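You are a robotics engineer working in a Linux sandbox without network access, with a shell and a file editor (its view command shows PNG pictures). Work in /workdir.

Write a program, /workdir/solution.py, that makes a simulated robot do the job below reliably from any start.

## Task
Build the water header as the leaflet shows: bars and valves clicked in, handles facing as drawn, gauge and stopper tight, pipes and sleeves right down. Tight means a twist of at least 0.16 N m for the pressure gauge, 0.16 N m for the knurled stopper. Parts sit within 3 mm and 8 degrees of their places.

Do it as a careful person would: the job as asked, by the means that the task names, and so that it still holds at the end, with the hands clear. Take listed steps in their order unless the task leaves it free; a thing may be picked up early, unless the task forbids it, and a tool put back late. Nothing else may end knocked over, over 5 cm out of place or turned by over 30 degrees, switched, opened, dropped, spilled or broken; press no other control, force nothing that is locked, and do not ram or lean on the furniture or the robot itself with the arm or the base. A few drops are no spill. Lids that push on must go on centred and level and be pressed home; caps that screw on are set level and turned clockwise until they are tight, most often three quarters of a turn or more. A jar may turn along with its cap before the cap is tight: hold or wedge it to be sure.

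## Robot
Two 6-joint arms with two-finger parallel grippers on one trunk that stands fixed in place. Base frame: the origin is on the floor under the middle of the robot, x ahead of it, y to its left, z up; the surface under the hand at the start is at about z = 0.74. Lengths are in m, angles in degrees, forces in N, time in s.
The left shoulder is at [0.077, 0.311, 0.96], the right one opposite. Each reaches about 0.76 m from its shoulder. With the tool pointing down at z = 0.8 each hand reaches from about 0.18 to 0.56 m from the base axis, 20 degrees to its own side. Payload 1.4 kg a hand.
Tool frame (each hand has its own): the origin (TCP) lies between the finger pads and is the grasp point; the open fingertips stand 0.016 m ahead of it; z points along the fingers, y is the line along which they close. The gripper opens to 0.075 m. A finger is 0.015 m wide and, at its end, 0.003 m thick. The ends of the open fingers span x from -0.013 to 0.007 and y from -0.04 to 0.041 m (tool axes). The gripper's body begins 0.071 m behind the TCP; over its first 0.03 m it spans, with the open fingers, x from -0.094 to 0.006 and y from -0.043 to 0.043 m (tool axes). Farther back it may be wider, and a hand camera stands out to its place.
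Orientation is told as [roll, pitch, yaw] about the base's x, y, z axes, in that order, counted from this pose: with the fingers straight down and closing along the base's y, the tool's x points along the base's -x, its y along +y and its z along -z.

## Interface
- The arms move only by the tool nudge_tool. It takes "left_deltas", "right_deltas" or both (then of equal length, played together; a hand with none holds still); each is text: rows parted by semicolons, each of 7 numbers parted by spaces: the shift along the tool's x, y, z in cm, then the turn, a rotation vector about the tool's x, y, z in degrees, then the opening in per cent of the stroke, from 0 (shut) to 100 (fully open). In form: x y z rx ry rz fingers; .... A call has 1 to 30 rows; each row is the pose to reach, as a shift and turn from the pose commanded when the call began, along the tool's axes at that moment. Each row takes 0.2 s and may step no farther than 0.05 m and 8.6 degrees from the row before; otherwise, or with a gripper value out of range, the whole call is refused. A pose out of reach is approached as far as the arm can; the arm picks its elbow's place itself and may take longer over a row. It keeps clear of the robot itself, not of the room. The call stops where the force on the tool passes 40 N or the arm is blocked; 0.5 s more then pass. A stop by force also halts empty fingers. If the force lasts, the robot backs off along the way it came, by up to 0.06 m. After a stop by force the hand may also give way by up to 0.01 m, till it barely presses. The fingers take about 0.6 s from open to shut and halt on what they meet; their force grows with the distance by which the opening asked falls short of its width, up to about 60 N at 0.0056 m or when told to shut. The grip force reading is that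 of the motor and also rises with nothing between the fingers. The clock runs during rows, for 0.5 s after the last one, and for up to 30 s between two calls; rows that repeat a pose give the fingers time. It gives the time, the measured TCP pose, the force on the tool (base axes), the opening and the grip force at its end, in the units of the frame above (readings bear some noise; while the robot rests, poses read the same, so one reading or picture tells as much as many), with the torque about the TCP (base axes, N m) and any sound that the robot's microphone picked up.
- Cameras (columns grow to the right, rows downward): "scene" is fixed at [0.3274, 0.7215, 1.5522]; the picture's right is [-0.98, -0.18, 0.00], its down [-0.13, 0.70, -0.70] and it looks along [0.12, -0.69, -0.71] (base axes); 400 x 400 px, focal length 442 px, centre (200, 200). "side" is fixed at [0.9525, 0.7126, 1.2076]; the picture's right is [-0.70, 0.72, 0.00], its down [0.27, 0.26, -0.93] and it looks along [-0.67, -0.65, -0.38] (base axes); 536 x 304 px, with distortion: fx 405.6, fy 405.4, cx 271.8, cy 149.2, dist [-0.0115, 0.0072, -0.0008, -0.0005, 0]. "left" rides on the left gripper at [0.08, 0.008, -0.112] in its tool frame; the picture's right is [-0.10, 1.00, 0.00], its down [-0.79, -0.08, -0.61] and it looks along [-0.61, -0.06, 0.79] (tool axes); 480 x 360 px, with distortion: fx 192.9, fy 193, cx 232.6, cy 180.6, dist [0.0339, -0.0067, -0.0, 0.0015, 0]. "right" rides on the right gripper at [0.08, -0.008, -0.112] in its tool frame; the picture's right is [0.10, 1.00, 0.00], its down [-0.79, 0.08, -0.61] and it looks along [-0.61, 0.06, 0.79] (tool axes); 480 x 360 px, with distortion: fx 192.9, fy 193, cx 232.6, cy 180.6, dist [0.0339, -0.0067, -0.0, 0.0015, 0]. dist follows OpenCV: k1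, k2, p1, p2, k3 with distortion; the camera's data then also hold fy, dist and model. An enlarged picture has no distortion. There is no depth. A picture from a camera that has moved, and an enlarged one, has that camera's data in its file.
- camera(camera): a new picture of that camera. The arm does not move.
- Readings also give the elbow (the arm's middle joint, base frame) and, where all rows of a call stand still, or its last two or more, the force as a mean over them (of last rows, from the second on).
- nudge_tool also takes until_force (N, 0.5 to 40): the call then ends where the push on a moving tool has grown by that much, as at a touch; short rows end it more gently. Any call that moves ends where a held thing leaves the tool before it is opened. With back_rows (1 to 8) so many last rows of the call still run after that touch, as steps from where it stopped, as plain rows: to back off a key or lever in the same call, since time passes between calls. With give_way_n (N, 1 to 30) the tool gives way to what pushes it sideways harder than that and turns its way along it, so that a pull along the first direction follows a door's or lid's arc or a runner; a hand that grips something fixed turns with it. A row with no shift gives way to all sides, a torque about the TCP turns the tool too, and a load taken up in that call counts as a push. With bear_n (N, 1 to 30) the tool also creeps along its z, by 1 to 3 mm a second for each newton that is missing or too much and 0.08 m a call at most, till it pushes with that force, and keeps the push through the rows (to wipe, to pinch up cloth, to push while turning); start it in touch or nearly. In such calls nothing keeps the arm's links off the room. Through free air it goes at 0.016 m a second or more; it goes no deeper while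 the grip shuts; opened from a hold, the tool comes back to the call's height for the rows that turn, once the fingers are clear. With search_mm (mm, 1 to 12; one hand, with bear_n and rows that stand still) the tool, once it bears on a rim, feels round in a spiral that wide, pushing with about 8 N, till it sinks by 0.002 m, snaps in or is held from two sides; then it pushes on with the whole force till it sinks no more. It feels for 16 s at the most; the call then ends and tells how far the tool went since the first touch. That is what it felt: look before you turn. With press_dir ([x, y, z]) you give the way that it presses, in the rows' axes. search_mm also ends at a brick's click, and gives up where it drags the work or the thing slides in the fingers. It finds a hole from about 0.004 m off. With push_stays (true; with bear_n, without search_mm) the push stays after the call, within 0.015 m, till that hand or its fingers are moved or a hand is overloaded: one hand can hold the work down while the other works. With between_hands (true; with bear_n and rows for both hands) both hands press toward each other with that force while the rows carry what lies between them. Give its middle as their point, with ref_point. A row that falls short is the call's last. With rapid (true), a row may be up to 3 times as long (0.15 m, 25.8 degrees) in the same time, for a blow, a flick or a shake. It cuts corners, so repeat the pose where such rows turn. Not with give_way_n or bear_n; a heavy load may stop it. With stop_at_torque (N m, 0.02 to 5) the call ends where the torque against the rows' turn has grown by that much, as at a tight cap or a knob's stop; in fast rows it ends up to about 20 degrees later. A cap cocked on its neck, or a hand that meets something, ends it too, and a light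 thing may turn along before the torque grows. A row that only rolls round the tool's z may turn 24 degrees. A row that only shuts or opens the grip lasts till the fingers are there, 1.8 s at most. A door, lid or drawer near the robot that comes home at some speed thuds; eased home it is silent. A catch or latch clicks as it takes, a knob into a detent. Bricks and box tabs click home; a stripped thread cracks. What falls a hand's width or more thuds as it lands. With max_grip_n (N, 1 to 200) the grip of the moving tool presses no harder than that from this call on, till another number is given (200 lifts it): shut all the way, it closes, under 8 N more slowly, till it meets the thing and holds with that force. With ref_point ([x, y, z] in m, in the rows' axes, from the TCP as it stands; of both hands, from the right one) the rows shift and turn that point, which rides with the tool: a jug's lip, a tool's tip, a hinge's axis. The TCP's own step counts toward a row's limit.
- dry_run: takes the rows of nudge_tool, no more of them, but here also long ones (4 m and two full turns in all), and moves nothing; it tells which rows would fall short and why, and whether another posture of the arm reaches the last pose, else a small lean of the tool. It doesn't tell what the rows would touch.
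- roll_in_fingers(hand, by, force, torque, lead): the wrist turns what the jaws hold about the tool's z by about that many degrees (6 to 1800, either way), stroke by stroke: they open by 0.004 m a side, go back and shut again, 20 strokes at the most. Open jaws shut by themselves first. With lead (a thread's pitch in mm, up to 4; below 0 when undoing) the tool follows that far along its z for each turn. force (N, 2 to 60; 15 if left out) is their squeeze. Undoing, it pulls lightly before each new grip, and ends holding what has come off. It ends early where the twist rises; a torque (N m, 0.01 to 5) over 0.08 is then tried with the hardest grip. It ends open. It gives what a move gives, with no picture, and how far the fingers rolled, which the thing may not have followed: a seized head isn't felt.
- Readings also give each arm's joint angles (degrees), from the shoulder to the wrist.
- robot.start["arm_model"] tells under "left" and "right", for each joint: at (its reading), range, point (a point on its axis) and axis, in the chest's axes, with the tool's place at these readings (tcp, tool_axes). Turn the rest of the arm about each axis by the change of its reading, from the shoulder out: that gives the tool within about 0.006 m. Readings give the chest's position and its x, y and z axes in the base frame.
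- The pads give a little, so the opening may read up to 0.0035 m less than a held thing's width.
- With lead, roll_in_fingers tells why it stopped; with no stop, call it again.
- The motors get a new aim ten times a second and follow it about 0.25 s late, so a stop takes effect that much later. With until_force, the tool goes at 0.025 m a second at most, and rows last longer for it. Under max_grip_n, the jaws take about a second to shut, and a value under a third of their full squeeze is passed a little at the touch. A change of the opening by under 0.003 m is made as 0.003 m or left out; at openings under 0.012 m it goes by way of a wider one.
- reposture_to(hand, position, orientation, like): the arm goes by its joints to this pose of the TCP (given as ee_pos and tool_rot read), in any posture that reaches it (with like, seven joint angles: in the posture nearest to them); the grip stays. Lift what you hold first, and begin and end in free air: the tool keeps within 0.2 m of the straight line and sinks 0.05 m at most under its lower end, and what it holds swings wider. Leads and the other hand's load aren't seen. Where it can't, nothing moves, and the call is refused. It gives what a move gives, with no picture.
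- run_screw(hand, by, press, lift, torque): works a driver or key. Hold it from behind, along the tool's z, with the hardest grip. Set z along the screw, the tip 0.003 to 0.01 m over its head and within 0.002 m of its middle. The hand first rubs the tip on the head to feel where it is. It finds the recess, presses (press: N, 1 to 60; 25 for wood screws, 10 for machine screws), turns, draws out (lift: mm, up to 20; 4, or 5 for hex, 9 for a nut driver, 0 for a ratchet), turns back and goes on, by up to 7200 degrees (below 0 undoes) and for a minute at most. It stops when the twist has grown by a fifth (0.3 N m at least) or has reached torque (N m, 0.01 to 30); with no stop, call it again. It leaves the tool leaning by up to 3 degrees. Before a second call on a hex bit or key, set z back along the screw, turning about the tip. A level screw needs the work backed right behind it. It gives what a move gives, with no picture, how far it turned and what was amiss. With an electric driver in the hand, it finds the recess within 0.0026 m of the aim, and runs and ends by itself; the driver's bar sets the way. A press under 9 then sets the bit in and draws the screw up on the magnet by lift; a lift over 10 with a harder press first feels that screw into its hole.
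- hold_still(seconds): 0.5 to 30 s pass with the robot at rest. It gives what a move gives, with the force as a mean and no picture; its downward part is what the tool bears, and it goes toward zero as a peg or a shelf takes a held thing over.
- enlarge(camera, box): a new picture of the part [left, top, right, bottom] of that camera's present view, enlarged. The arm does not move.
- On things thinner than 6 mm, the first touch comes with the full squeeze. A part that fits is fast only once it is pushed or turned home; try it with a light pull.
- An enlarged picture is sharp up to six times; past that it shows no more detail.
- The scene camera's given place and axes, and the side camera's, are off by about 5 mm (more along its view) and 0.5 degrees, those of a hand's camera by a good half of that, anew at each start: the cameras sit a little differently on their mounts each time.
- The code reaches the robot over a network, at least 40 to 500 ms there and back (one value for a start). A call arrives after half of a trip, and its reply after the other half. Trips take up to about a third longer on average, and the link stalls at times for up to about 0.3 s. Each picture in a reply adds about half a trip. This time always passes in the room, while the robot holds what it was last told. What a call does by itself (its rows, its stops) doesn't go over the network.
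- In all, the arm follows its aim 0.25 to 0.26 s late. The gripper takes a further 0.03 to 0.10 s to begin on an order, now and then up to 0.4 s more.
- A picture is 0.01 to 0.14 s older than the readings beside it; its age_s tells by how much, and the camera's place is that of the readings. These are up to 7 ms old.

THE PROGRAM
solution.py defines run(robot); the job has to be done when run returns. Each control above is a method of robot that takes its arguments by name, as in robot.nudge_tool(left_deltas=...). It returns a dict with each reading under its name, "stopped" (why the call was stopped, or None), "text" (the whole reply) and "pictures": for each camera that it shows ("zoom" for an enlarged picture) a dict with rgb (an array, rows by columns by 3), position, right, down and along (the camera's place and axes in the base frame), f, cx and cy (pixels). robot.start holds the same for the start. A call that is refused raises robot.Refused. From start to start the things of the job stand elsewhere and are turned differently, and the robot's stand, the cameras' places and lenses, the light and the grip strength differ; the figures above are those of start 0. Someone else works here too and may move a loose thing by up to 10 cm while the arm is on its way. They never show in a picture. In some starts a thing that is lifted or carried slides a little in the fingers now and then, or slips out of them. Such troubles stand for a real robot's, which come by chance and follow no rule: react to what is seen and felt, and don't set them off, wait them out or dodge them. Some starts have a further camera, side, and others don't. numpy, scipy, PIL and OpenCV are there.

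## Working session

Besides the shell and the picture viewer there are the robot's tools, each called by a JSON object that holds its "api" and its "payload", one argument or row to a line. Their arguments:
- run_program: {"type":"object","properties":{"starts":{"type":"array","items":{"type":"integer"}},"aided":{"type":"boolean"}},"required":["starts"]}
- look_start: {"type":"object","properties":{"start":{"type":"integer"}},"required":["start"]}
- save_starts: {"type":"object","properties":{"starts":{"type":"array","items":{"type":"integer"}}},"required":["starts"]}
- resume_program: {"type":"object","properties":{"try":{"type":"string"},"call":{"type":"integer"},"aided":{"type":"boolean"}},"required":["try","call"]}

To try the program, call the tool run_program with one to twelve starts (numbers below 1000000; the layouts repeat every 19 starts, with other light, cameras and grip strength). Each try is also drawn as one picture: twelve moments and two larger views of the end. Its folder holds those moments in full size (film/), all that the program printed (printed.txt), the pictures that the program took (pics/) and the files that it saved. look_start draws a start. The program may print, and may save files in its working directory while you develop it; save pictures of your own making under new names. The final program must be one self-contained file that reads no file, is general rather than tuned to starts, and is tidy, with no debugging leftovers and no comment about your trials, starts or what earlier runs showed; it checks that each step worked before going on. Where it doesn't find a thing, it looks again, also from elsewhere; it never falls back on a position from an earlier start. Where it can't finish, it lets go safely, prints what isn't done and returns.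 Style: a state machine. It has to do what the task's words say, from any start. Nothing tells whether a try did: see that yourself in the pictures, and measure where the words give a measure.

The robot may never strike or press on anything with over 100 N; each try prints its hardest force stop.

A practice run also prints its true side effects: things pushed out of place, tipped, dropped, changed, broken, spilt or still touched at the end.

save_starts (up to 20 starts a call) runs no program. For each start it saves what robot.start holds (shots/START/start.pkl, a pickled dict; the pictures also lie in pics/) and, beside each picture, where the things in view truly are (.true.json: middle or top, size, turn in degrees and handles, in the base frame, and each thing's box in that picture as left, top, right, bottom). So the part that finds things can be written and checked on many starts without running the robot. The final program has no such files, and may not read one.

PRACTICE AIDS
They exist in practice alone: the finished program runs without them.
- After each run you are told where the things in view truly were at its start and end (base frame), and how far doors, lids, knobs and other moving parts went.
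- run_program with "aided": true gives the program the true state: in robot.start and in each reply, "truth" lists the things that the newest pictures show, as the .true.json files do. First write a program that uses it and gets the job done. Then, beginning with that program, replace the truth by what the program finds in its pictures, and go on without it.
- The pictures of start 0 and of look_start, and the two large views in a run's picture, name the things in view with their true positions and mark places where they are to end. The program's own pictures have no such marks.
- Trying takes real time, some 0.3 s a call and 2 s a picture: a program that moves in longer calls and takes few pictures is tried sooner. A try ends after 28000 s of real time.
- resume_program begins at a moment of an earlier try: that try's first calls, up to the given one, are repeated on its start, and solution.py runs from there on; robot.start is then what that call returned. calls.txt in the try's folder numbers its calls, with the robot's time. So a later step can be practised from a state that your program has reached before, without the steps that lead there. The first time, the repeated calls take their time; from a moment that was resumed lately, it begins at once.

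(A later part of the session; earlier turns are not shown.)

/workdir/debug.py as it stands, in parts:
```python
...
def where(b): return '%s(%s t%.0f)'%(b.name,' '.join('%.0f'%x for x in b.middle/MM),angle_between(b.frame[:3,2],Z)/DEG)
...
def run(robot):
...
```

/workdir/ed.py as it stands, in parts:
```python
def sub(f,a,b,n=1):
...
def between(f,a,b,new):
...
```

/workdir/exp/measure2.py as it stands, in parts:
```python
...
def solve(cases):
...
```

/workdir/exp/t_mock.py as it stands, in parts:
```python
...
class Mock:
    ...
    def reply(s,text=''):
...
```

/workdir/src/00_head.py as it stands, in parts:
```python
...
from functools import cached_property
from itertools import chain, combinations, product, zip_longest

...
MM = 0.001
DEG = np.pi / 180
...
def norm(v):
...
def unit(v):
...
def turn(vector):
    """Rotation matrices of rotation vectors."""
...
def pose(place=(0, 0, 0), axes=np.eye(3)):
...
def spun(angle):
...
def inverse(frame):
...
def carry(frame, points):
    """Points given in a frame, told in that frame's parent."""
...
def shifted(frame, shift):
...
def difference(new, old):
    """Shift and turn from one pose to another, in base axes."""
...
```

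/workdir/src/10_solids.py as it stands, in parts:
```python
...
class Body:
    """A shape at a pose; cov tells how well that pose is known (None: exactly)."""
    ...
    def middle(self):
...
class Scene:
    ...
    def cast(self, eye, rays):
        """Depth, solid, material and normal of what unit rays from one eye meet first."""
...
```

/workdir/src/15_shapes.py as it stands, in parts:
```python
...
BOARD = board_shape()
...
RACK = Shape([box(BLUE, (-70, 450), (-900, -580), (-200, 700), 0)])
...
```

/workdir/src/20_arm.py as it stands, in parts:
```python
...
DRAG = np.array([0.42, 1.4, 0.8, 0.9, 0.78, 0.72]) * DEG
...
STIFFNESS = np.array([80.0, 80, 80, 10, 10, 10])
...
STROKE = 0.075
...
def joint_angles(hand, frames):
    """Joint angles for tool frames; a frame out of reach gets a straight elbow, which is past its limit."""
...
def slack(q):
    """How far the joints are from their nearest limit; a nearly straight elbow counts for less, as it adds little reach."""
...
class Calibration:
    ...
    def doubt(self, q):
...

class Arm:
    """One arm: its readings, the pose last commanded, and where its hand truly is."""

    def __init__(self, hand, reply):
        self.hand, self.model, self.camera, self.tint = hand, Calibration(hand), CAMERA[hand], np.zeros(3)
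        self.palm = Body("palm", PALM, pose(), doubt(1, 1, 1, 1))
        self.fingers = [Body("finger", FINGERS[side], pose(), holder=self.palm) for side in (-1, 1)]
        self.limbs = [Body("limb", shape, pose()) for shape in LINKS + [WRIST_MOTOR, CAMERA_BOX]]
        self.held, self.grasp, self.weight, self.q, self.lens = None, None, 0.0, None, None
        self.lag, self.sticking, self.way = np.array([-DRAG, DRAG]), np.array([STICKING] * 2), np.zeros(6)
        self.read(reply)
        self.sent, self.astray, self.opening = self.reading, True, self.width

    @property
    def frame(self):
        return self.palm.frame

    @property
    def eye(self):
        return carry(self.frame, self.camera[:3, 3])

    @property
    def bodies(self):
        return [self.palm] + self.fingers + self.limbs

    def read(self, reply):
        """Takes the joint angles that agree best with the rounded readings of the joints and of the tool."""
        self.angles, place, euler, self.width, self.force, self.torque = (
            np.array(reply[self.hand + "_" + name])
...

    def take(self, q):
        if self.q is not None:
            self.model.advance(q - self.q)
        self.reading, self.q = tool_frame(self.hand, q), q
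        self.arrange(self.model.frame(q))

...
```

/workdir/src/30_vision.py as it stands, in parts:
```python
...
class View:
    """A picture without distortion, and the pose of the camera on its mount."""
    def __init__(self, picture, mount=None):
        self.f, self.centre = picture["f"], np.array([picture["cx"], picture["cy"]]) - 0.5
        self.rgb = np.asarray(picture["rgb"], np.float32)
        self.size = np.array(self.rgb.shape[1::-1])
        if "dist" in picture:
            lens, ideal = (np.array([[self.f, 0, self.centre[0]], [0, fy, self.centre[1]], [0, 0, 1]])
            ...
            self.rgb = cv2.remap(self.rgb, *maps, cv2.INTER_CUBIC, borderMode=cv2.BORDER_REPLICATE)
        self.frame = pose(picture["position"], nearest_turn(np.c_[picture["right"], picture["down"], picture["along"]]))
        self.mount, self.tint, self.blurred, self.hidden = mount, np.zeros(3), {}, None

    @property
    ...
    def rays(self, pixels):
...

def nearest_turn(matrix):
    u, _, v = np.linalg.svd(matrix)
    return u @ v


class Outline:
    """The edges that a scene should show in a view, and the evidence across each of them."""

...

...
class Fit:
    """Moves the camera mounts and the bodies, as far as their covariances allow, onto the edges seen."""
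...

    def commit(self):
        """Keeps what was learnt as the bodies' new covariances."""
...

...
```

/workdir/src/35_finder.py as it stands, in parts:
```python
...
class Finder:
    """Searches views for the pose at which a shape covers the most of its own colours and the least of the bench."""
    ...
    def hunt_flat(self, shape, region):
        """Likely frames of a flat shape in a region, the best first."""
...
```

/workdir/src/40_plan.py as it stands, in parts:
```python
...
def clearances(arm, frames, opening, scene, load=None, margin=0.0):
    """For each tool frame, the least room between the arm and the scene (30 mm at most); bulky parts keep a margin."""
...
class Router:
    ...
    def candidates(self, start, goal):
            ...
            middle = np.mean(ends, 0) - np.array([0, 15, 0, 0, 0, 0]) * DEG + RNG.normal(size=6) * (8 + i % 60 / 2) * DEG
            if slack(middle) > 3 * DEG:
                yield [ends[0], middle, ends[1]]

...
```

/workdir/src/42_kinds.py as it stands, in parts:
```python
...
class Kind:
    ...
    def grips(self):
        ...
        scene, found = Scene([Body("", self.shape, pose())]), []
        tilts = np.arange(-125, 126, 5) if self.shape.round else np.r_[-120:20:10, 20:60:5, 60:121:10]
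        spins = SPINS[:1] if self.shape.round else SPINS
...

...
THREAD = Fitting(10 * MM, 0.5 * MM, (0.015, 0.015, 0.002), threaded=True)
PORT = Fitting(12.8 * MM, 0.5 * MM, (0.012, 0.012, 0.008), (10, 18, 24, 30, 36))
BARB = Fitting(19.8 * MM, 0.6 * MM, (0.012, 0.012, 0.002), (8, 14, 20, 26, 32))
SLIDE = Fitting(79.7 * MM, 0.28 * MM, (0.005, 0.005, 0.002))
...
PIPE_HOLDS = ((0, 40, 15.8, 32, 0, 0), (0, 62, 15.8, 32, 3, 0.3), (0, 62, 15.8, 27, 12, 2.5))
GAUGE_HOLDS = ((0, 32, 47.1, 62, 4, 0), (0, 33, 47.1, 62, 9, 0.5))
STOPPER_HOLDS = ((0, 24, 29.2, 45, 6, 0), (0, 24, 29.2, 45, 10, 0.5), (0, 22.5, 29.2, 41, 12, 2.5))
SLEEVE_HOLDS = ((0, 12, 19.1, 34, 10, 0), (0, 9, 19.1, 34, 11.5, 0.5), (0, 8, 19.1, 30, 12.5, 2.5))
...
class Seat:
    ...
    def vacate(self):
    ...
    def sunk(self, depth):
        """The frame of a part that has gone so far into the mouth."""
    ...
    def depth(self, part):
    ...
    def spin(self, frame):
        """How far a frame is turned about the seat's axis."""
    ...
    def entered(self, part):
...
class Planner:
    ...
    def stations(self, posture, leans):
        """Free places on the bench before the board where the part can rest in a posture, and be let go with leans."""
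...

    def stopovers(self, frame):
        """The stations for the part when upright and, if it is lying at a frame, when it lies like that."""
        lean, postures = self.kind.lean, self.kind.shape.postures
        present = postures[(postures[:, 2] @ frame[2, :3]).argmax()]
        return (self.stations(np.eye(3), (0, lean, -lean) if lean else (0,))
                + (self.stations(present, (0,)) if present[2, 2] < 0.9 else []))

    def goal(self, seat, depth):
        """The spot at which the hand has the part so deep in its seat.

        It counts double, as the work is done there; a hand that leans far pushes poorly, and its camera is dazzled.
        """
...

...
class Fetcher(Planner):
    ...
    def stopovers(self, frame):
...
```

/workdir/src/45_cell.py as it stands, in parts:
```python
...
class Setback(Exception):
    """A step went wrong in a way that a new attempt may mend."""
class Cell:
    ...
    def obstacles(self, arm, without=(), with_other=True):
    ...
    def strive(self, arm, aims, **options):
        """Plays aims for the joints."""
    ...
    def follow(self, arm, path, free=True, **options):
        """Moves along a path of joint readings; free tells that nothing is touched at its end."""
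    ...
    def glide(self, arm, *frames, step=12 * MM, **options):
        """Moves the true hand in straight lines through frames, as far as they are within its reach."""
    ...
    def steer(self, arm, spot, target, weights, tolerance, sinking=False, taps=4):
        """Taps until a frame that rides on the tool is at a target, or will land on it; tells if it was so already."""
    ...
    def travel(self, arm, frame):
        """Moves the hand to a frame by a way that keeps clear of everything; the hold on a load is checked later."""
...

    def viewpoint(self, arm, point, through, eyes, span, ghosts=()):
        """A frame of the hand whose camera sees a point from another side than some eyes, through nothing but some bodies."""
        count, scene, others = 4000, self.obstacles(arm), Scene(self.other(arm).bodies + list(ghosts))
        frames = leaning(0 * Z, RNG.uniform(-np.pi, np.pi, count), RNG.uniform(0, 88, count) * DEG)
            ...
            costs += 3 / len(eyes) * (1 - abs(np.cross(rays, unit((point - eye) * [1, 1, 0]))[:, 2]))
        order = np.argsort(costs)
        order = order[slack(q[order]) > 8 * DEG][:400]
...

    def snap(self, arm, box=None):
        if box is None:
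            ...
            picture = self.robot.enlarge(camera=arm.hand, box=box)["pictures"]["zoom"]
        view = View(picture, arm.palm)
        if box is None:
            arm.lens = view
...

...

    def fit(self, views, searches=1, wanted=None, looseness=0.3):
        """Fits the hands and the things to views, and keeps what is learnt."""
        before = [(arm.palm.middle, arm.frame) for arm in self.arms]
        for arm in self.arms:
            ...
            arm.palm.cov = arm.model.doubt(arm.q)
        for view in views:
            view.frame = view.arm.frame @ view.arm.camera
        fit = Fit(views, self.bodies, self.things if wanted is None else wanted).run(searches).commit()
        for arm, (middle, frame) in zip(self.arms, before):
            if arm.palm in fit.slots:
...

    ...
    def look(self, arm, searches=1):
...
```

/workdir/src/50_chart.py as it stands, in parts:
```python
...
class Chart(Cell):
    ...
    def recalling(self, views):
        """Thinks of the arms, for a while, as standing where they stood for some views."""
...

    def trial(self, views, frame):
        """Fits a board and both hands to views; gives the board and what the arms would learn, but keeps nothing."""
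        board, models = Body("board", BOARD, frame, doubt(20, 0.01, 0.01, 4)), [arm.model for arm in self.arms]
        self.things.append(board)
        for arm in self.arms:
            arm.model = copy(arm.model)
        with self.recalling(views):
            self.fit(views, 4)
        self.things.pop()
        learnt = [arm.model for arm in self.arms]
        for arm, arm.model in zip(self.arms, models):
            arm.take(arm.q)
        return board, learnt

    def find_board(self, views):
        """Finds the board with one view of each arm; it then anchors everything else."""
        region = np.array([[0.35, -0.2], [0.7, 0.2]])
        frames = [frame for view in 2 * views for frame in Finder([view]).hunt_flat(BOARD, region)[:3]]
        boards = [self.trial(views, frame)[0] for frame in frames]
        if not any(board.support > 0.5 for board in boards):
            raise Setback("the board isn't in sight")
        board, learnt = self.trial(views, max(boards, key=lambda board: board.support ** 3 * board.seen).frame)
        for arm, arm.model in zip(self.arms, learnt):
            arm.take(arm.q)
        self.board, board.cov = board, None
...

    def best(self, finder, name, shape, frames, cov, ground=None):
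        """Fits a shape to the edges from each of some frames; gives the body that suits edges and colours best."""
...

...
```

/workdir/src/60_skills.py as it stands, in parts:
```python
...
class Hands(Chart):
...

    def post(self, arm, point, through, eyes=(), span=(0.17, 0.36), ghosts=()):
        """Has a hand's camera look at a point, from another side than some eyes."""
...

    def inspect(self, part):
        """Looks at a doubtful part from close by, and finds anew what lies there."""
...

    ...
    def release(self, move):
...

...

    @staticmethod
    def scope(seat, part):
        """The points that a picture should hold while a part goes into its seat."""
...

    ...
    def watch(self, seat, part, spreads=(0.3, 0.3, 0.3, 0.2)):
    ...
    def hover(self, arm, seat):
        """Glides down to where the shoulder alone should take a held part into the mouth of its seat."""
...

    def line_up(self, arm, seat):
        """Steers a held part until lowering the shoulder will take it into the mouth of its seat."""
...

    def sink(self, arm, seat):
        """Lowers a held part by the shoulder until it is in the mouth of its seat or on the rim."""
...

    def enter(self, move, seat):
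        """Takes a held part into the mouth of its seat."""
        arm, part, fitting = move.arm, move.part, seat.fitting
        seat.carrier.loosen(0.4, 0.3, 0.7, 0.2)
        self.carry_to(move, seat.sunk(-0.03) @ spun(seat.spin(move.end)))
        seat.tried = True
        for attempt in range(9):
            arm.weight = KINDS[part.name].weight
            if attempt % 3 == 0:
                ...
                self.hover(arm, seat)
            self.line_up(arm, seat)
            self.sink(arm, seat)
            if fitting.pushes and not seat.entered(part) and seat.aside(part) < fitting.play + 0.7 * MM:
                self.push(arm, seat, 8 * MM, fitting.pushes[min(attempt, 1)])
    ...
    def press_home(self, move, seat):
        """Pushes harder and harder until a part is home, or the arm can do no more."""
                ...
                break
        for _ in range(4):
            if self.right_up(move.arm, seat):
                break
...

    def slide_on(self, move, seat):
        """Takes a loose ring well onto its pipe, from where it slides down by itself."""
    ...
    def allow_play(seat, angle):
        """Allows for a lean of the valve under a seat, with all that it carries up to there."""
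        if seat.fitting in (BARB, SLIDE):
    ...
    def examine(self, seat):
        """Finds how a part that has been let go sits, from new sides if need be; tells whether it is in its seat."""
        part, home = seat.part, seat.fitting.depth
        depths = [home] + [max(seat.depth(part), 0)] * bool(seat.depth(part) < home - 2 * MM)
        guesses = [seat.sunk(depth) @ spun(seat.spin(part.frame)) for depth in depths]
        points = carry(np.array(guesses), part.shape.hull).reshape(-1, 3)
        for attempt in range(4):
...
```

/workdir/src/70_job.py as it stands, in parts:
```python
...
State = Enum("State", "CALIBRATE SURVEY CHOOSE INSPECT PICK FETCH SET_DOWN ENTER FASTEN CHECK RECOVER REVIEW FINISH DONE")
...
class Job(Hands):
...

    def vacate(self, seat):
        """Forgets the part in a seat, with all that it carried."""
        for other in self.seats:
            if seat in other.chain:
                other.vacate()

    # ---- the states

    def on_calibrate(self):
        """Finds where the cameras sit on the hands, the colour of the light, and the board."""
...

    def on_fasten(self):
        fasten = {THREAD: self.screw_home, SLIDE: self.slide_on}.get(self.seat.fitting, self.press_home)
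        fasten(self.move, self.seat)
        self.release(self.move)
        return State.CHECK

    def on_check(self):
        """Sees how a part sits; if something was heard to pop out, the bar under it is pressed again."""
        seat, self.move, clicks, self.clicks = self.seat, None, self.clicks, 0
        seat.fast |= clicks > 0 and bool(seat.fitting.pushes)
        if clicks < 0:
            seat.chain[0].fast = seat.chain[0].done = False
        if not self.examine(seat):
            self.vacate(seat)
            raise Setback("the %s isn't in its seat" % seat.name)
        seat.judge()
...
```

```bash
cd /workdir && cat > tmp/e.py <<'E'
from ed import *
# 1. joints from pictures
sub('src/20_arm.py','''        self.sent, self.astray, self.opening = self.reading, True, self.width
''','''        self.sent, self.astray, self.opening = self.reading, True, self.width
        self.told = inverse(self.reading) @ camera_frame(reply["pictures"][hand])
''')
sub('src/20_arm.py','''    def take(self, q):''','''    def catch_up(self, picture):
        """Takes in how far the joints have crept since they were read, from the camera's place told with a picture."""
        q = joint_angles(self.hand, camera_frame(picture) @ inverse(self.told))
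        self.take(np.where(abs(q - self.q) > 0.06 * DEG, q, self.q))

    def take(self, q):''')
sub('src/20_arm.py','''class Arm:''','''def camera_frame(picture):
    u, _, v = np.linalg.svd(np.c_[picture["right"], picture["down"], picture["along"]])
    return pose(picture["position"], u @ v)


class Arm:''')
sub('src/30_vision.py','''        self.frame = pose(picture["position"], nearest_turn(np.c_[picture["right"], picture["down"], picture["along"]]))
        self.mount, self.tint, self.blurred, self.hidden = mount, np.zeros(3), {}, None
''','''        self.frame, self.mount = camera_frame(picture), mount
        self.tint, self.blurred, self.hidden = np.zeros(3), {}, None
''')
between('src/30_vision.py','def nearest_turn','class Outline','')
sub('src/45_cell.py','''        view = View(picture, arm.palm)
''','''        arm.catch_up(picture)
        view = View(picture, arm.palm)
''')
# 2. robust fit
sub('src/30_vision.py','''    def commit(self):''','''    @property
    def weakest(self):
        """The least support that any of the views gives to the things at rest."""
        resting = np.array([body.holder is None for body in self.bodies])
        lengths = [outline.length * resting[outline.owner] for outline in self.outlines]
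        return min((outline.share @ length + 0.05) / (length.sum() + 0.1) for outline, length in zip(self.outlines, lengths))

    def commit(self):''')
between('src/45_cell.py','    def fit(self','        before = [','''    def memory(self):
        """All that is known at present, for remember()."""
        return [(thing, dict(vars(thing))) for thing in self.bodies + self.arms + [arm.model for arm in self.arms]]

    @staticmethod
    def remember(memory):
        for thing, known in memory:
            vars(thing).update(known)

    def fit(self, views, searches=1, looseness=0.3):
        """Fits the hands and the things to views; if one of these suits poorly, the hands are sought farther afield."""
        before = self.memory()
        first = self.fit_once(views, searches, looseness).weakest
        if first < 0.45:
            after = self.memory()
            self.remember(before)
            if self.fit_once(views, 3, 3.0).weakest < max(first + 0.1, 0.42):
                self.remember(after)
        self.aim_views(views)

    @staticmethod
    def aim_views(views):
        for view in views:
            view.frame = view.arm.frame @ view.arm.camera

    def fit_once(self, views, searches, looseness):
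''')
sub('src/45_cell.py','''        for view in views:
            view.frame = view.arm.frame @ view.arm.camera
        fit = Fit(views, self.bodies, self.things if wanted is None else wanted).run(searches).commit()
''','''        self.aim_views(views)
        fit = Fit(views, self.bodies, self.things).run(searches).commit()
''')
between('src/50_chart.py','    def trial(self','    def best(self','''    def trial(self, views, frame):
        """Fits a board and both hands to views; gives the board and what would be learnt, but keeps nothing."""
        board, before = Body("board", BOARD, frame, doubt(20, 0.01, 0.01, 4)), self.memory()
        self.things.append(board)
        with self.recalling(views):
            self.fit_once(views, 4, 0.3)
        self.things.pop()
        learnt = self.memory()
        self.remember(before)
        return board, learnt

    def find_board(self, views):
        """Finds the board with one view of each arm; it then anchors everything else."""
        region = np.array([[0.35, -0.2], [0.7, 0.2]])
        frames = [frame for view in 2 * views for frame in Finder([view]).hunt_flat(BOARD, region)[:3]]
        boards = [self.trial(views, frame)[0] for frame in frames]
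        if not any(board.support > 0.5 for board in boards):
            raise Setback("the board isn't in sight")
        board, learnt = self.trial(views, max(boards, key=lambda board: board.support ** 3 * board.seen).frame)
        self.remember(learnt)
        self.board, board.cov = board, None
        self.things += [board, Body("rack", RACK, board.frame)]

''')
# 3. viewpoints
sub('src/45_cell.py','''    def viewpoint(self, arm, point, through, eyes, span, ghosts=()):
        """A frame of the hand whose camera sees a point from another side than some eyes, through nothing but some bodies."""''','''    def viewpoints(self, arm, point, through, eyes, span, ghosts):
        """Frames of the hand whose camera sees a point from another side than some eyes, through nothing but some bodies."""''')
between('src/45_cell.py','        order = np.argsort(costs)','    def snap(','''        order, screens = np.argsort(costs), self.obstacles(arm, through)
        for some in np.array_split(order[slack(q[order]) > 8 * DEG], 6):
            some = some[clearances(arm, frames[some], STROKE, others, margin=0.03) > 0.029]
            for i in some[clearances(arm, frames[some], STROKE, scene) > 0.025]:
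                eye = point - rays[i] * ranges[i]
                depths = screens.cast(eye, unit(point + 6 * MM * np.vstack([np.eye(3), -np.eye(3)]) - eye))[0]
                if (depths > ranges[i] - 0.02).sum() > 4:
                    yield frames[i]

''')
sub('src/45_cell.py','count, scene, others = 4000,','count, scene, others = 5000,')
between('src/60_skills.py','    def post(self','    def inspect(','''    def post(self, arm, point, through, eyes=(), span=(0.17, 0.42), ghosts=()):
        """Has a hand's camera look at a point, from another side than some eyes."""
        for frame in islice(self.viewpoints(arm, point, through, eyes, span, ghosts), 0, 24, 3):
            with suppress(Setback):
                self.travel(arm, frame)
                return self.look(arm, 2)
        raise Setback("the %s hand finds no place to look from" % arm.hand)

''')
sub('src/00_head.py','chain, combinations, product','chain, combinations, islice, product')
sub('src/40_plan.py','''            if slack(middle) > 3 * DEG:
''','''            if slack(middle) > 3 * DEG and middle[1] > -20 * DEG and self.arm.model.frame(middle)[2, 3] < 1.25:
''')
# 4. bias of the landing
between('src/60_skills.py','    def line_up(','    def sink(','''    def line_up(self, arm, seat, bias):
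        """Steers a held part until lowering the shoulder will take it into the mouth of its seat, with a bias."""
        part, fitting = arm.held, seat.fitting
        for _ in range(7):
            if seat.entered(part):
                return
            if norm(arm.miss(inverse(arm.grasp), seat.target(part, 0), True)[0][:2]) > 7 * MM:
                self.hover(arm, seat)
            target = shifted(seat.target(part, 0), bias)
            if self.steer(arm, inverse(arm.grasp), target, np.r_[1, 1, 1, fitting.levers], fitting.play, True):
                return
            self.watch(seat, part)

''')
sub('src/60_skills.py','''        """Takes a held part into the mouth of its seat."""
        arm, part, fitting = move.arm, move.part, seat.fitting
''','''        """Takes a held part into the mouth of its seat; where it lands on the rim tells where to aim next."""
        arm, part, fitting, misses = move.arm, move.part, seat.fitting, [np.zeros(3)]
''')
sub('src/60_skills.py','''        for attempt in range(9):
''','''        for attempt in range(12):
''')
sub('src/60_skills.py','''            self.line_up(arm, seat)
            self.sink(arm, seat)
''','''            bias = (attempt > 3) * 0.7 * fitting.play * turn(2.4 * attempt * Z)[0] - np.mean(misses, 0)
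            self.line_up(arm, seat, bias)
            self.sink(arm, seat)
            miss = difference(part.frame, seat.sunk(0))[:3] - bias
            misses.append(np.clip(miss, -2 * fitting.play, 2 * fitting.play) * [1, 1, 0])
''')
# 5, 6. jams, righting
sub('src/42_kinds.py','(8, 14, 20, 26, 32))','(8, 14, 20))')
between('src/60_skills.py','        for _ in range(4):\n            if self.right_up','    def slide_on(','''
    def seat_pipe(self, move, seat):
        """Pushes a pipe down; if it jams on the barb it is drawn off again, and else it is stood upright."""
        self.press_home(move, seat)
        if seat.depth(move.part) > 12 * MM:
            self.right_up(move.arm, seat)
        else:
            self.glide(move.arm, shifted(move.arm.frame, 35 * MM * Z), step=5 * MM)
            self.vacate(seat)

    def right_up(self, arm, seat):
        """Draws the middle of a pipe over its valve's port, a little harder each time that it doesn't follow."""
        point, strain = carry(inverse(arm.grasp), seat.part.shape.middle), np.zeros(6)
        levers, rest = arm.levers(arm.q, point), arm.rest()
        give = levers.T @ (levers / STIFFNESS[:, None])
        for _ in range(6):
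            if norm(seat.overhang) < 1.3 * MM:
                break
            strain = strain - arm.strain(arm.q, np.linalg.solve(give, seat.overhang), point)
            self.strive(arm, np.array([rest + strain + DRAG * np.clip(strain / (0.3 * DEG), -1, 1)] * 3))
            self.watch(seat, seat.part, (0.7, 0.3, 1.5, 0.3))

''')
between('src/60_skills.py','    @staticmethod\n    def allow_play','    @staticmethod\n    def allow_play'[:4]+'@staticmethod' if 0 else '        """Allows for a lean','''    def vacate(self, seat):
        """Forgets the part in a seat, with all that it carried."""
        for other in self.seats:
            if seat in other.chain:
                other.vacate()

    @staticmethod
    def allow_play(seat, angle):
''') if 0 else None
sub('src/60_skills.py','''            self.vacate(seat)
''','''            seat.vacate()
''')
between('src/70_job.py','    def on_fasten(','    def on_check(','''    def on_fasten(self):
        """Makes a part fast; one that had to be drawn off again is entered anew."""
        move, seat = self.move, self.seat
        fasten = {THREAD: self.screw_home, BARB: self.seat_pipe, SLIDE: self.slide_on}.get(seat.fitting, self.press_home)
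        fasten(move, seat)
        if seat.part:
            self.release(move)
            return State.CHECK
        if seat.failures >= seat.PATIENCE:
            raise Setback("the %s jams" % seat.name)
        seat.failures += 1
        return State.ENTER

''')
between('src/60_skills.py','        part, home = seat.part, seat.fitting.depth','        points = carry(np.array(guesses)','''        part = seat.part
        guesses = [seat.home @ spun(seat.spin(part.frame))] + [part.frame] * (not seat.filled)
''')
# 7. upside down
sub('src/42_kinds.py','np.arange(-125, 126, 5) if','np.arange(-180, 180, 5) if')
sub('src/42_kinds.py','GAUGE_HOLDS = ((0, 32, 47.1, 62, 4, 0), (0, 33, 47.1, 62, 9, 0.5))','GAUGE_HOLDS = ((0, 32, 47.1, 62, 4, 0), (0, 33, 47.1, 62, 9, 0.5), (0, 26, 47.1, 62, 9, 2))')
sub('src/42_kinds.py','(0, 22.5, 29.2, 41, 12, 2.5))','(0, 22.5, 29.2, 41, 12, 2.5),\n                 (0, 17.5, 29.2, 43, 11, 2.5))')
between('src/42_kinds.py','    def stopovers(self, frame):\n        """The stations','    def goal(','''    def stopovers(self, frame):
        """The stations for the part when upright, when it lies as it does at a frame, and on its side if that is upside down."""
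        lean, postures = self.kind.lean, self.kind.shape.postures
        present = postures[(postures[:, 2] @ frame[2, :3]).argmax()]
        spots = self.stations(np.eye(3), (0, lean, -lean) if lean else (0,))
        for posture, limit in ((present, 0.9), (postures[1], -0.9)):
            if present[2, 2] < limit:
                spots += self.stations(posture, (0,))
        return spots

''')
E
python tmp/e.py 2>&1 || PYTHONPATH=. python tmp/e.py; cat exp/t_plan.py; grep -n "nearest_turn" -r dev.py debug.py exp/t_*.py src | cut -c1-80; cat exp/t_mock.py
```

```text
exec(open('/workdir/dev.py').read())
def desc(T):
    z=T[:3,2]; t=np.arccos(np.clip(-z[2],-1,1))/DEG
    return 'a%.0f t%.0f'%(np.arctan2(z[1],z[0])/DEG,t*(1 if T[2,0]<0.01 else -1))
def scene(n):
    start,_=pickle.load(open('/workdir/data/sv/%d.pkl'%n,'rb')); c=Job(Replay(start)); S=pickle.load(open('/workdir/data/scene%d.pkl'%n,'rb'))
    shapes=[BOARD,RACK,LEAFLET,PIPE_TRAY,PARTS_TRAY]
    for i,(name,F) in enumerate(S[2:]):
        b=Body(name,shapes[i] if i<5 else KINDS[name].shape,F); c.things.append(b)
        if i>=5:
            if b.shape.reversible and F[2,2]<0: b.frame=F=F@KINDS[name].twins[24]
            if F[2,2]>.96 and b.shape.round: b.frame=turned(F,turn_vector(turn_onto(F[:3,2],Z)),b.middle)
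            if 'bar' not in name and (F[2,2]<.5 or b.shape.reversible) and b.middle[2]<.762+(F[2,2]>.96): b.frame=Ground(c.things[:7]).rested(b.shape,b.frame[None])[0]
    c.board=c.things[2]; return c
def job(n):
    c=scene(n); seats=leaflet(c.board); used=[]; out=[]; t0=time.time()
    for seat in seats:
        if seat.carrier is None: continue
        parts=[b for b in c.things if b.name==seat.name and b not in used]; best=None
        for p in sorted(parts,key=lambda b:(b.frame[2,2]<.9,b.middle[0]+abs(b.middle[1]))):
            best=c.first_move(p,seat)
            if best: break
        if not best: out.append('%s NONE(%d)'%(seat.name,len(parts))); 
        else:
            s='%s %.0f:'%(seat.name[:1]+seat.name.split()[-1][:2],best.cost)
            for k in range(5):
                m=best; s+=' '+'ROUGH'*m.rough+('!%.0f'%m.risk)*int(m.risk>4)+'%s%.0f[%s>%s%s]'%(m.arm.hand[0],m.width*1e3,desc(m.start@m.grip),desc(m.end@m.grip),'_' if m.end[2,2]<.5 else '~' if m.end[2,2]<.98 else '')
                if m.stand is None: break
                p.frame=m.stand; best=c.first_move(p,seat)
                if not best: s+=' LOST'; break
            if VERB or 'ROUGH' in s or '!' in s or 'LOST' in s or k>1+(seat.stage==1): out.append(s)
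        if parts: p.frame=seat.home; seat.part=p; used.append(p)
    print(n,'%.0fs'%(time.time()-t0),' | '.join(out),flush=True)
VERB=len(sys.argv)==2
if __name__=='__main__':
    for n in map(int,sys.argv[1:]): job(n)
dev.py:26:def q_of(a,p): return joint_angles(a.hand,pose(p['position'],nearest_t
exp/t_mount2.py:4:    F=pose(p['position'],nearest_turn(np.c_[p['right'],p['down
exp/t_mount2.py:16:        F=pose(p['position'],nearest_turn(np.c_[p['right'],p[
"""offline smoke test of the state machine: ideal arms, no vision"""
src=open('/workdir/exp/t_plan.py').read(); exec(src[:src.index('def job(n)')]); with_debug(); os.chdir('/workdir/tmp')
checkpoint=lambda *a:None
class Mock:
    class Refused(Exception): pass
    def __init__(s,start):
        s.q={h:Arm(h,start).q for h in HANDS}; s.cmd={h:tool_frame(h,s.q[h]) for h in HANDS}; s.w={h:.075 for h in HANDS}; s.t=0; s.start=s.reply(); s.strokes=0
    def reply(s,text=''):
        r={'stopped':None,'text':text,'time_s':s.t}
        for h in HANDS:
            q=s.q[h]; T=tool_frame(h,q); side=-1 if h=='left' else 1
            r[h+'_joint angles']=np.insert(q/DEG*[side,1,1,1,side,side]+[0,0,0,0,90,0],2,0); r[h+'_ee_pos']=T[:3,3]
            r[h+'_tool_rot']=Rotation.from_matrix(T[:3,:3]@DOWN).as_euler('xyz',degrees=True); r[h+'_gripper_width']=s.w[h]; r[h+'_ft_force']=[0,0,0]
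            r[h+'_torque']=[0,0,.1+.3*(getattr(s,'strokes',0)%8>5 and J.state is State.FASTEN)]
        return r
    def nudge_tool(s,left_deltas=None,right_deltas=None,**k):
        h='left' if left_deltas else 'right'; rows=np.array([r.split() for r in (left_deltas or right_deltas).split(';')],float); T0=s.cmd[h]; s.t+=.2*len(rows)+.7
        assert np.isfinite(rows).all() and len(rows)<=30
        for r in rows:
            s.cmd[h]=T0@pose(r[:3]/100,turn(r[3:6]*DEG)); a=joint_angles(h,s.cmd[h]); s.q[h]=np.clip(s.q[h],a-DRAG,a+DRAG)
        if rows[-1,6]==0 and s.w[h]>J.move.width and J.state is State.FASTEN: s.strokes+=1
        s.w[h]=rows[-1,6]*.00075 or J.move.width-.0015
        return s.reply('heard: snap' if J.state is State.FASTEN else '')
    def reposture_to(s,hand,**k): s.cmd[hand]=tool_frame(hand,s.q[hand]); return s.reply()
def ffit(s,views,*a,**k):
    for b in s.things: b.support,b.seen=(.8,.2) if RNG.random()>FAIL else (.1,.2)
    if s.state is State.ENTER and s.seat.depth(s.move.part)>-.004 and s.seat.depth(s.move.part)<.012: s.move.part.frame=s.seat.target(s.move.part,.005)
    if s.state is State.CHECK: s.seat.part.frame=s.seat.target(s.seat.part,s.seat.fitting.depth)
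Hands.has_slid=lambda *a:False; Cell.fit=ffit; Cell.snap=lambda s,a,b=None:None; Cell.zoom=lambda s,a,p:np.vstack(p).mean()
def ffind(s,views,region):
    for b in ALL:
        if b not in s.things: s.things.append(b)
Chart.find_parts=ffind
def fsurvey(s):
    for a in s.arms: s.park(a)
    return State.CHOOSE
Job.on_survey=fsurvey
FAIL=float(os.environ.get('FAIL',0)); out=[]; log=lambda *a:out.append(' '.join(map(str,a)))
for n in map(int,sys.argv[1:]):
    c=scene(n); m=Mock(c.robot.start); J=Job(m); J.things=c.things; J.board=c.board; J.seats=leaflet(c.board); J.state=State.CHOOSE; ALL=list(J.things); t0=time.time(); out.clear()
    for b in J.things[7:]: b.cov=doubt(1,1,1,1); b.quality=.5
    try:
        while J.state is not State.DONE: J.step()
    except Exception: print(traceback.format_exc(),'\n'.join(out[-5:]))
    open('mock%d.txt'%n,'w').write('\n'.join(out))
    print(n,'done',sum(s.done for s in J.seats),'setbacks',J.setbacks,'sim %.0f real %.0f'%(m.t,time.time()-t0),flush=True)
```

```bash
cd /workdir && ls && diff -r bak/046b src | head -500
```

```text
L
M
P
Q
S
T
TR
bak
build.py
data
debug.py
dev.py
ed.py
exp
pics
runs
shots
solution.py
src
start0
tmp
diff -r bak/046b/00_head.py src/00_head.py
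12c12
< from itertools import chain, combinations, product, zip_longest
---
> from itertools import chain, combinations, islice, product, zip_longest
diff -r bak/046b/20_arm.py src/20_arm.py
158a159,163
> def camera_frame(picture):
>     u, _, v = np.linalg.svd(np.c_[picture["right"], picture["down"], picture["along"]])
>     return pose(picture["position"], u @ v)
> 
> 
170a176
>         self.told = inverse(self.reading) @ camera_frame(reply["pictures"][hand])
194a201,205
> 
>     def catch_up(self, picture):
>         """Takes in how far the joints have crept since they were read, from the camera's place told with a picture."""
>         q = joint_angles(self.hand, camera_frame(picture) @ inverse(self.told))
>         self.take(np.where(abs(q - self.q) > 0.06 * DEG, q, self.q))
diff -r bak/046b/30_vision.py src/30_vision.py
22,23c22,23
<         self.frame = pose(picture["position"], nearest_turn(np.c_[picture["right"], picture["down"], picture["along"]]))
<         self.mount, self.tint, self.blurred, self.hidden = mount, np.zeros(3), {}, None
---
>         self.frame, self.mount = camera_frame(picture), mount
>         self.tint, self.blurred, self.hidden = np.zeros(3), {}, None
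96,100d95
< def nearest_turn(matrix):
<     u, _, v = np.linalg.svd(matrix)
<     return u @ v
< 
< 
230a226,232
> 
>     @property
>     def weakest(self):
>         """The least support that any of the views gives to the things at rest."""
>         resting = np.array([body.holder is None for body in self.bodies])
>         lengths = [outline.length * resting[outline.owner] for outline in self.outlines]
>         return min((outline.share @ length + 0.05) / (length.sum() + 0.1) for outline, length in zip(self.outlines, lengths))
diff -r bak/046b/40_plan.py src/40_plan.py
45c45
<             if slack(middle) > 3 * DEG:
---
>             if slack(middle) > 3 * DEG and middle[1] > -20 * DEG and self.arm.model.frame(middle)[2, 3] < 1.25:
diff -r bak/046b/42_kinds.py src/42_kinds.py
41c41
<         tilts = np.arange(-125, 126, 5) if self.shape.round else np.r_[-120:20:10, 20:60:5, 60:121:10]
---
>         tilts = np.arange(-180, 180, 5) if self.shape.round else np.r_[-120:20:10, 20:60:5, 60:121:10]
79c79
< BARB = Fitting(19.8 * MM, 0.6 * MM, (0.012, 0.012, 0.002), (8, 14, 20, 26, 32))
---
> BARB = Fitting(19.8 * MM, 0.6 * MM, (0.012, 0.012, 0.002), (8, 14, 20))
86,87c86,88
< GAUGE_HOLDS = ((0, 32, 47.1, 62, 4, 0), (0, 33, 47.1, 62, 9, 0.5))
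< STOPPER_HOLDS = ((0, 24, 29.2, 45, 6, 0), (0, 24, 29.2, 45, 10, 0.5), (0, 22.5, 29.2, 41, 12, 2.5))
---
> GAUGE_HOLDS = ((0, 32, 47.1, 62, 4, 0), (0, 33, 47.1, 62, 9, 0.5), (0, 26, 47.1, 62, 9, 2))
> STOPPER_HOLDS = ((0, 24, 29.2, 45, 6, 0), (0, 24, 29.2, 45, 10, 0.5), (0, 22.5, 29.2, 41, 12, 2.5),
>                  (0, 17.5, 29.2, 43, 11, 2.5))
297c298
<         """The stations for the part when upright and, if it is lying at a frame, when it lies like that."""
---
>         """The stations for the part when upright, when it lies as it does at a frame, and on its side if that is upside down."""
300,301c301,305
<         return (self.stations(np.eye(3), (0, lean, -lean) if lean else (0,))
<                 + (self.stations(present, (0,)) if present[2, 2] < 0.9 else []))
---
>         spots = self.stations(np.eye(3), (0, lean, -lean) if lean else (0,))
>         for posture, limit in ((present, 0.9), (postures[1], -0.9)):
>             if present[2, 2] < limit:
>                 spots += self.stations(posture, (0,))
>         return spots
diff -r bak/046b/45_cell.py src/45_cell.py
186,188c186,188
<     def viewpoint(self, arm, point, through, eyes, span, ghosts=()):
<         """A frame of the hand whose camera sees a point from another side than some eyes, through nothing but some bodies."""
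<         count, scene, others = 4000, self.obstacles(arm), Scene(self.other(arm).bodies + list(ghosts))
---
>     def viewpoints(self, arm, point, through, eyes, span, ghosts):
>         """Frames of the hand whose camera sees a point from another side than some eyes, through nothing but some bodies."""
>         count, scene, others = 5000, self.obstacles(arm), Scene(self.other(arm).bodies + list(ghosts))
198,207c198,205
<         order = np.argsort(costs)
<         order = order[slack(q[order]) > 8 * DEG][:400]
<         order = order[clearances(arm, frames[order], STROKE, others, margin=0.03) > 0.029]
<         screens = self.obstacles(arm, through)
<         for i in order[clearances(arm, frames[order], STROKE, scene) > 0.025]:
<             eye = point - rays[i] * ranges[i]
<             depths = screens.cast(eye, unit(point + 6 * MM * np.vstack([np.eye(3), -np.eye(3)]) - eye))[0]
<             if (depths > ranges[i] - 0.02).sum() > 4:
<                 return frames[i]
<         return None
---
>         order, screens = np.argsort(costs), self.obstacles(arm, through)
>         for some in np.array_split(order[slack(q[order]) > 8 * DEG], 6):
>             some = some[clearances(arm, frames[some], STROKE, others, margin=0.03) > 0.029]
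>             for i in some[clearances(arm, frames[some], STROKE, scene) > 0.025]:
>                 eye = point - rays[i] * ranges[i]
>                 depths = screens.cast(eye, unit(point + 6 * MM * np.vstack([np.eye(3), -np.eye(3)]) - eye))[0]
>                 if (depths > ranges[i] - 0.02).sum() > 4:
>                     yield frames[i]
213a212
>         arm.catch_up(picture)
232,233c231,256
<     def fit(self, views, searches=1, wanted=None, looseness=0.3):
<         """Fits the hands and the things to views, and keeps what is learnt."""
---
>     def memory(self):
>         """All that is known at present, for remember()."""
>         return [(thing, dict(vars(thing))) for thing in self.bodies + self.arms + [arm.model for arm in self.arms]]
> 
>     @staticmethod
>     def remember(memory):
>         for thing, known in memory:
>             vars(thing).update(known)
> 
>     def fit(self, views, searches=1, looseness=0.3):
>         """Fits the hands and the things to views; if one of these suits poorly, the hands are sought farther afield."""
>         before = self.memory()
>         first = self.fit_once(views, searches, looseness).weakest
>         if first < 0.45:
>             after = self.memory()
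>             self.remember(before)
>             if self.fit_once(views, 3, 3.0).weakest < max(first + 0.1, 0.42):
>                 self.remember(after)
>         self.aim_views(views)
> 
>     @staticmethod
>     def aim_views(views):
>         for view in views:
>             view.frame = view.arm.frame @ view.arm.camera
> 
>     def fit_once(self, views, searches, looseness):
238,240c261,262
<         for view in views:
<             view.frame = view.arm.frame @ view.arm.camera
<         fit = Fit(views, self.bodies, self.things if wanted is None else wanted).run(searches).commit()
---
>         self.aim_views(views)
>         fit = Fit(views, self.bodies, self.things).run(searches).commit()
diff -r bak/046b/50_chart.py src/50_chart.py
39,40c39,40
<         """Fits a board and both hands to views; gives the board and what the arms would learn, but keeps nothing."""
<         board, models = Body("board", BOARD, frame, doubt(20, 0.01, 0.01, 4)), [arm.model for arm in self.arms]
---
>         """Fits a board and both hands to views; gives the board and what would be learnt, but keeps nothing."""
>         board, before = Body("board", BOARD, frame, doubt(20, 0.01, 0.01, 4)), self.memory()
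42,43d41
<         for arm in self.arms:
<             arm.model = copy(arm.model)
45c43
<             self.fit(views, 4)
---
>             self.fit_once(views, 4, 0.3)
47,49c45,46
<         learnt = [arm.model for arm in self.arms]
<         for arm, arm.model in zip(self.arms, models):
<             arm.take(arm.q)
---
>         learnt = self.memory()
>         self.remember(before)
60,61c57
<         for arm, arm.model in zip(self.arms, learnt):
<             arm.take(arm.q)
---
>         self.remember(learnt)
diff -r bak/046b/60_skills.py src/60_skills.py
44c44
<     def post(self, arm, point, through, eyes=(), span=(0.17, 0.36), ghosts=()):
---
>     def post(self, arm, point, through, eyes=(), span=(0.17, 0.42), ghosts=()):
46,50c46,50
<         frame = self.viewpoint(arm, point, through, eyes, span, ghosts)
<         if frame is None:
<             raise Setback("the %s hand finds no place to look from" % arm.hand)
<         self.travel(arm, frame)
<         return self.look(arm, 2)
---
>         for frame in islice(self.viewpoints(arm, point, through, eyes, span, ghosts), 0, 24, 3):
>             with suppress(Setback):
>                 self.travel(arm, frame)
>                 return self.look(arm, 2)
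>         raise Setback("the %s hand finds no place to look from" % arm.hand)
238,239c238,239
<     def line_up(self, arm, seat):
<         """Steers a held part until lowering the shoulder will take it into the mouth of its seat."""
---
>     def line_up(self, arm, seat, bias):
>         """Steers a held part until lowering the shoulder will take it into the mouth of its seat, with a bias."""
246c246,247
<             if self.steer(arm, inverse(arm.grasp), seat.target(part, 0), np.r_[1, 1, 1, fitting.levers], fitting.play, True):
---
>             target = shifted(seat.target(part, 0), bias)
>             if self.steer(arm, inverse(arm.grasp), target, np.r_[1, 1, 1, fitting.levers], fitting.play, True):
259,260c260,261
<         """Takes a held part into the mouth of its seat."""
<         arm, part, fitting = move.arm, move.part, seat.fitting
---
>         """Takes a held part into the mouth of its seat; where it lands on the rim tells where to aim next."""
>         arm, part, fitting, misses = move.arm, move.part, seat.fitting, [np.zeros(3)]
264c265
<         for attempt in range(9):
---
>         for attempt in range(12):
271c272,273
<             self.line_up(arm, seat)
---
>             bias = (attempt > 3) * 0.7 * fitting.play * turn(2.4 * attempt * Z)[0] - np.mean(misses, 0)
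>             self.line_up(arm, seat, bias)
272a275,276
>             miss = difference(part.frame, seat.sunk(0))[:3] - bias
>             misses.append(np.clip(miss, -2 * fitting.play, 2 * fitting.play) * [1, 1, 0])
293,296c297,305
<         for _ in range(4):
<             if self.right_up(move.arm, seat):
<                 break
<             self.watch(seat, move.part, (0.7, 0.3, 1.5, 0.3))
---
> 
>     def seat_pipe(self, move, seat):
>         """Pushes a pipe down; if it jams on the barb it is drawn off again, and else it is stood upright."""
>         self.press_home(move, seat)
>         if seat.depth(move.part) > 12 * MM:
>             self.right_up(move.arm, seat)
>         else:
>             self.glide(move.arm, shifted(move.arm.frame, 35 * MM * Z), step=5 * MM)
>             seat.vacate()
299,302c308,317
<         """Steers the middle of a pipe over its valve's port; tells whether it was there already."""
<         spot = inverse(arm.grasp) @ pose(seat.part.shape.middle)
<         target = shifted(arm.frame @ spot, -seat.overhang)
<         return self.steer(arm, spot, target, np.array([1, 1, 0.3, 0.005, 0.005, 0.005]), 1.1 * MM, taps=2)
---
>         """Draws the middle of a pipe over its valve's port, a little harder each time that it doesn't follow."""
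>         point, strain = carry(inverse(arm.grasp), seat.part.shape.middle), np.zeros(6)
>         levers, rest = arm.levers(arm.q, point), arm.rest()
>         give = levers.T @ (levers / STIFFNESS[:, None])
>         for _ in range(6):
>             if norm(seat.overhang) < 1.3 * MM:
>                 break
>             strain = strain - arm.strain(arm.q, np.linalg.solve(give, seat.overhang), point)
>             self.strive(arm, np.array([rest + strain + DRAG * np.clip(strain / (0.3 * DEG), -1, 1)] * 3))
>             self.watch(seat, seat.part, (0.7, 0.3, 1.5, 0.3))
392,394c407,408
<         part, home = seat.part, seat.fitting.depth
<         depths = [home] + [max(seat.depth(part), 0)] * bool(seat.depth(part) < home - 2 * MM)
<         guesses = [seat.sunk(depth) @ spun(seat.spin(part.frame)) for depth in depths]
---
>         part = seat.part
>         guesses = [seat.home @ spun(seat.spin(part.frame))] + [part.frame] * (not seat.filled)
diff -r bak/046b/70_job.py src/70_job.py
185,188c185,195
<         fasten = {THREAD: self.screw_home, SLIDE: self.slide_on}.get(self.seat.fitting, self.press_home)
<         fasten(self.move, self.seat)
<         self.release(self.move)
<         return State.CHECK
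---
>         """Makes a part fast; one that had to be drawn off again is entered anew."""
>         move, seat = self.move, self.seat
>         fasten = {THREAD: self.screw_home, BARB: self.seat_pipe, SLIDE: self.slide_on}.get(seat.fitting, self.press_home)
>         fasten(move, seat)
>         if seat.part:
>             self.release(move)
>             return State.CHECK
>         if seat.failures >= seat.PATIENCE:
>             raise Setback("the %s jams" % seat.name)
>         seat.failures += 1
>         return State.ENTER
```

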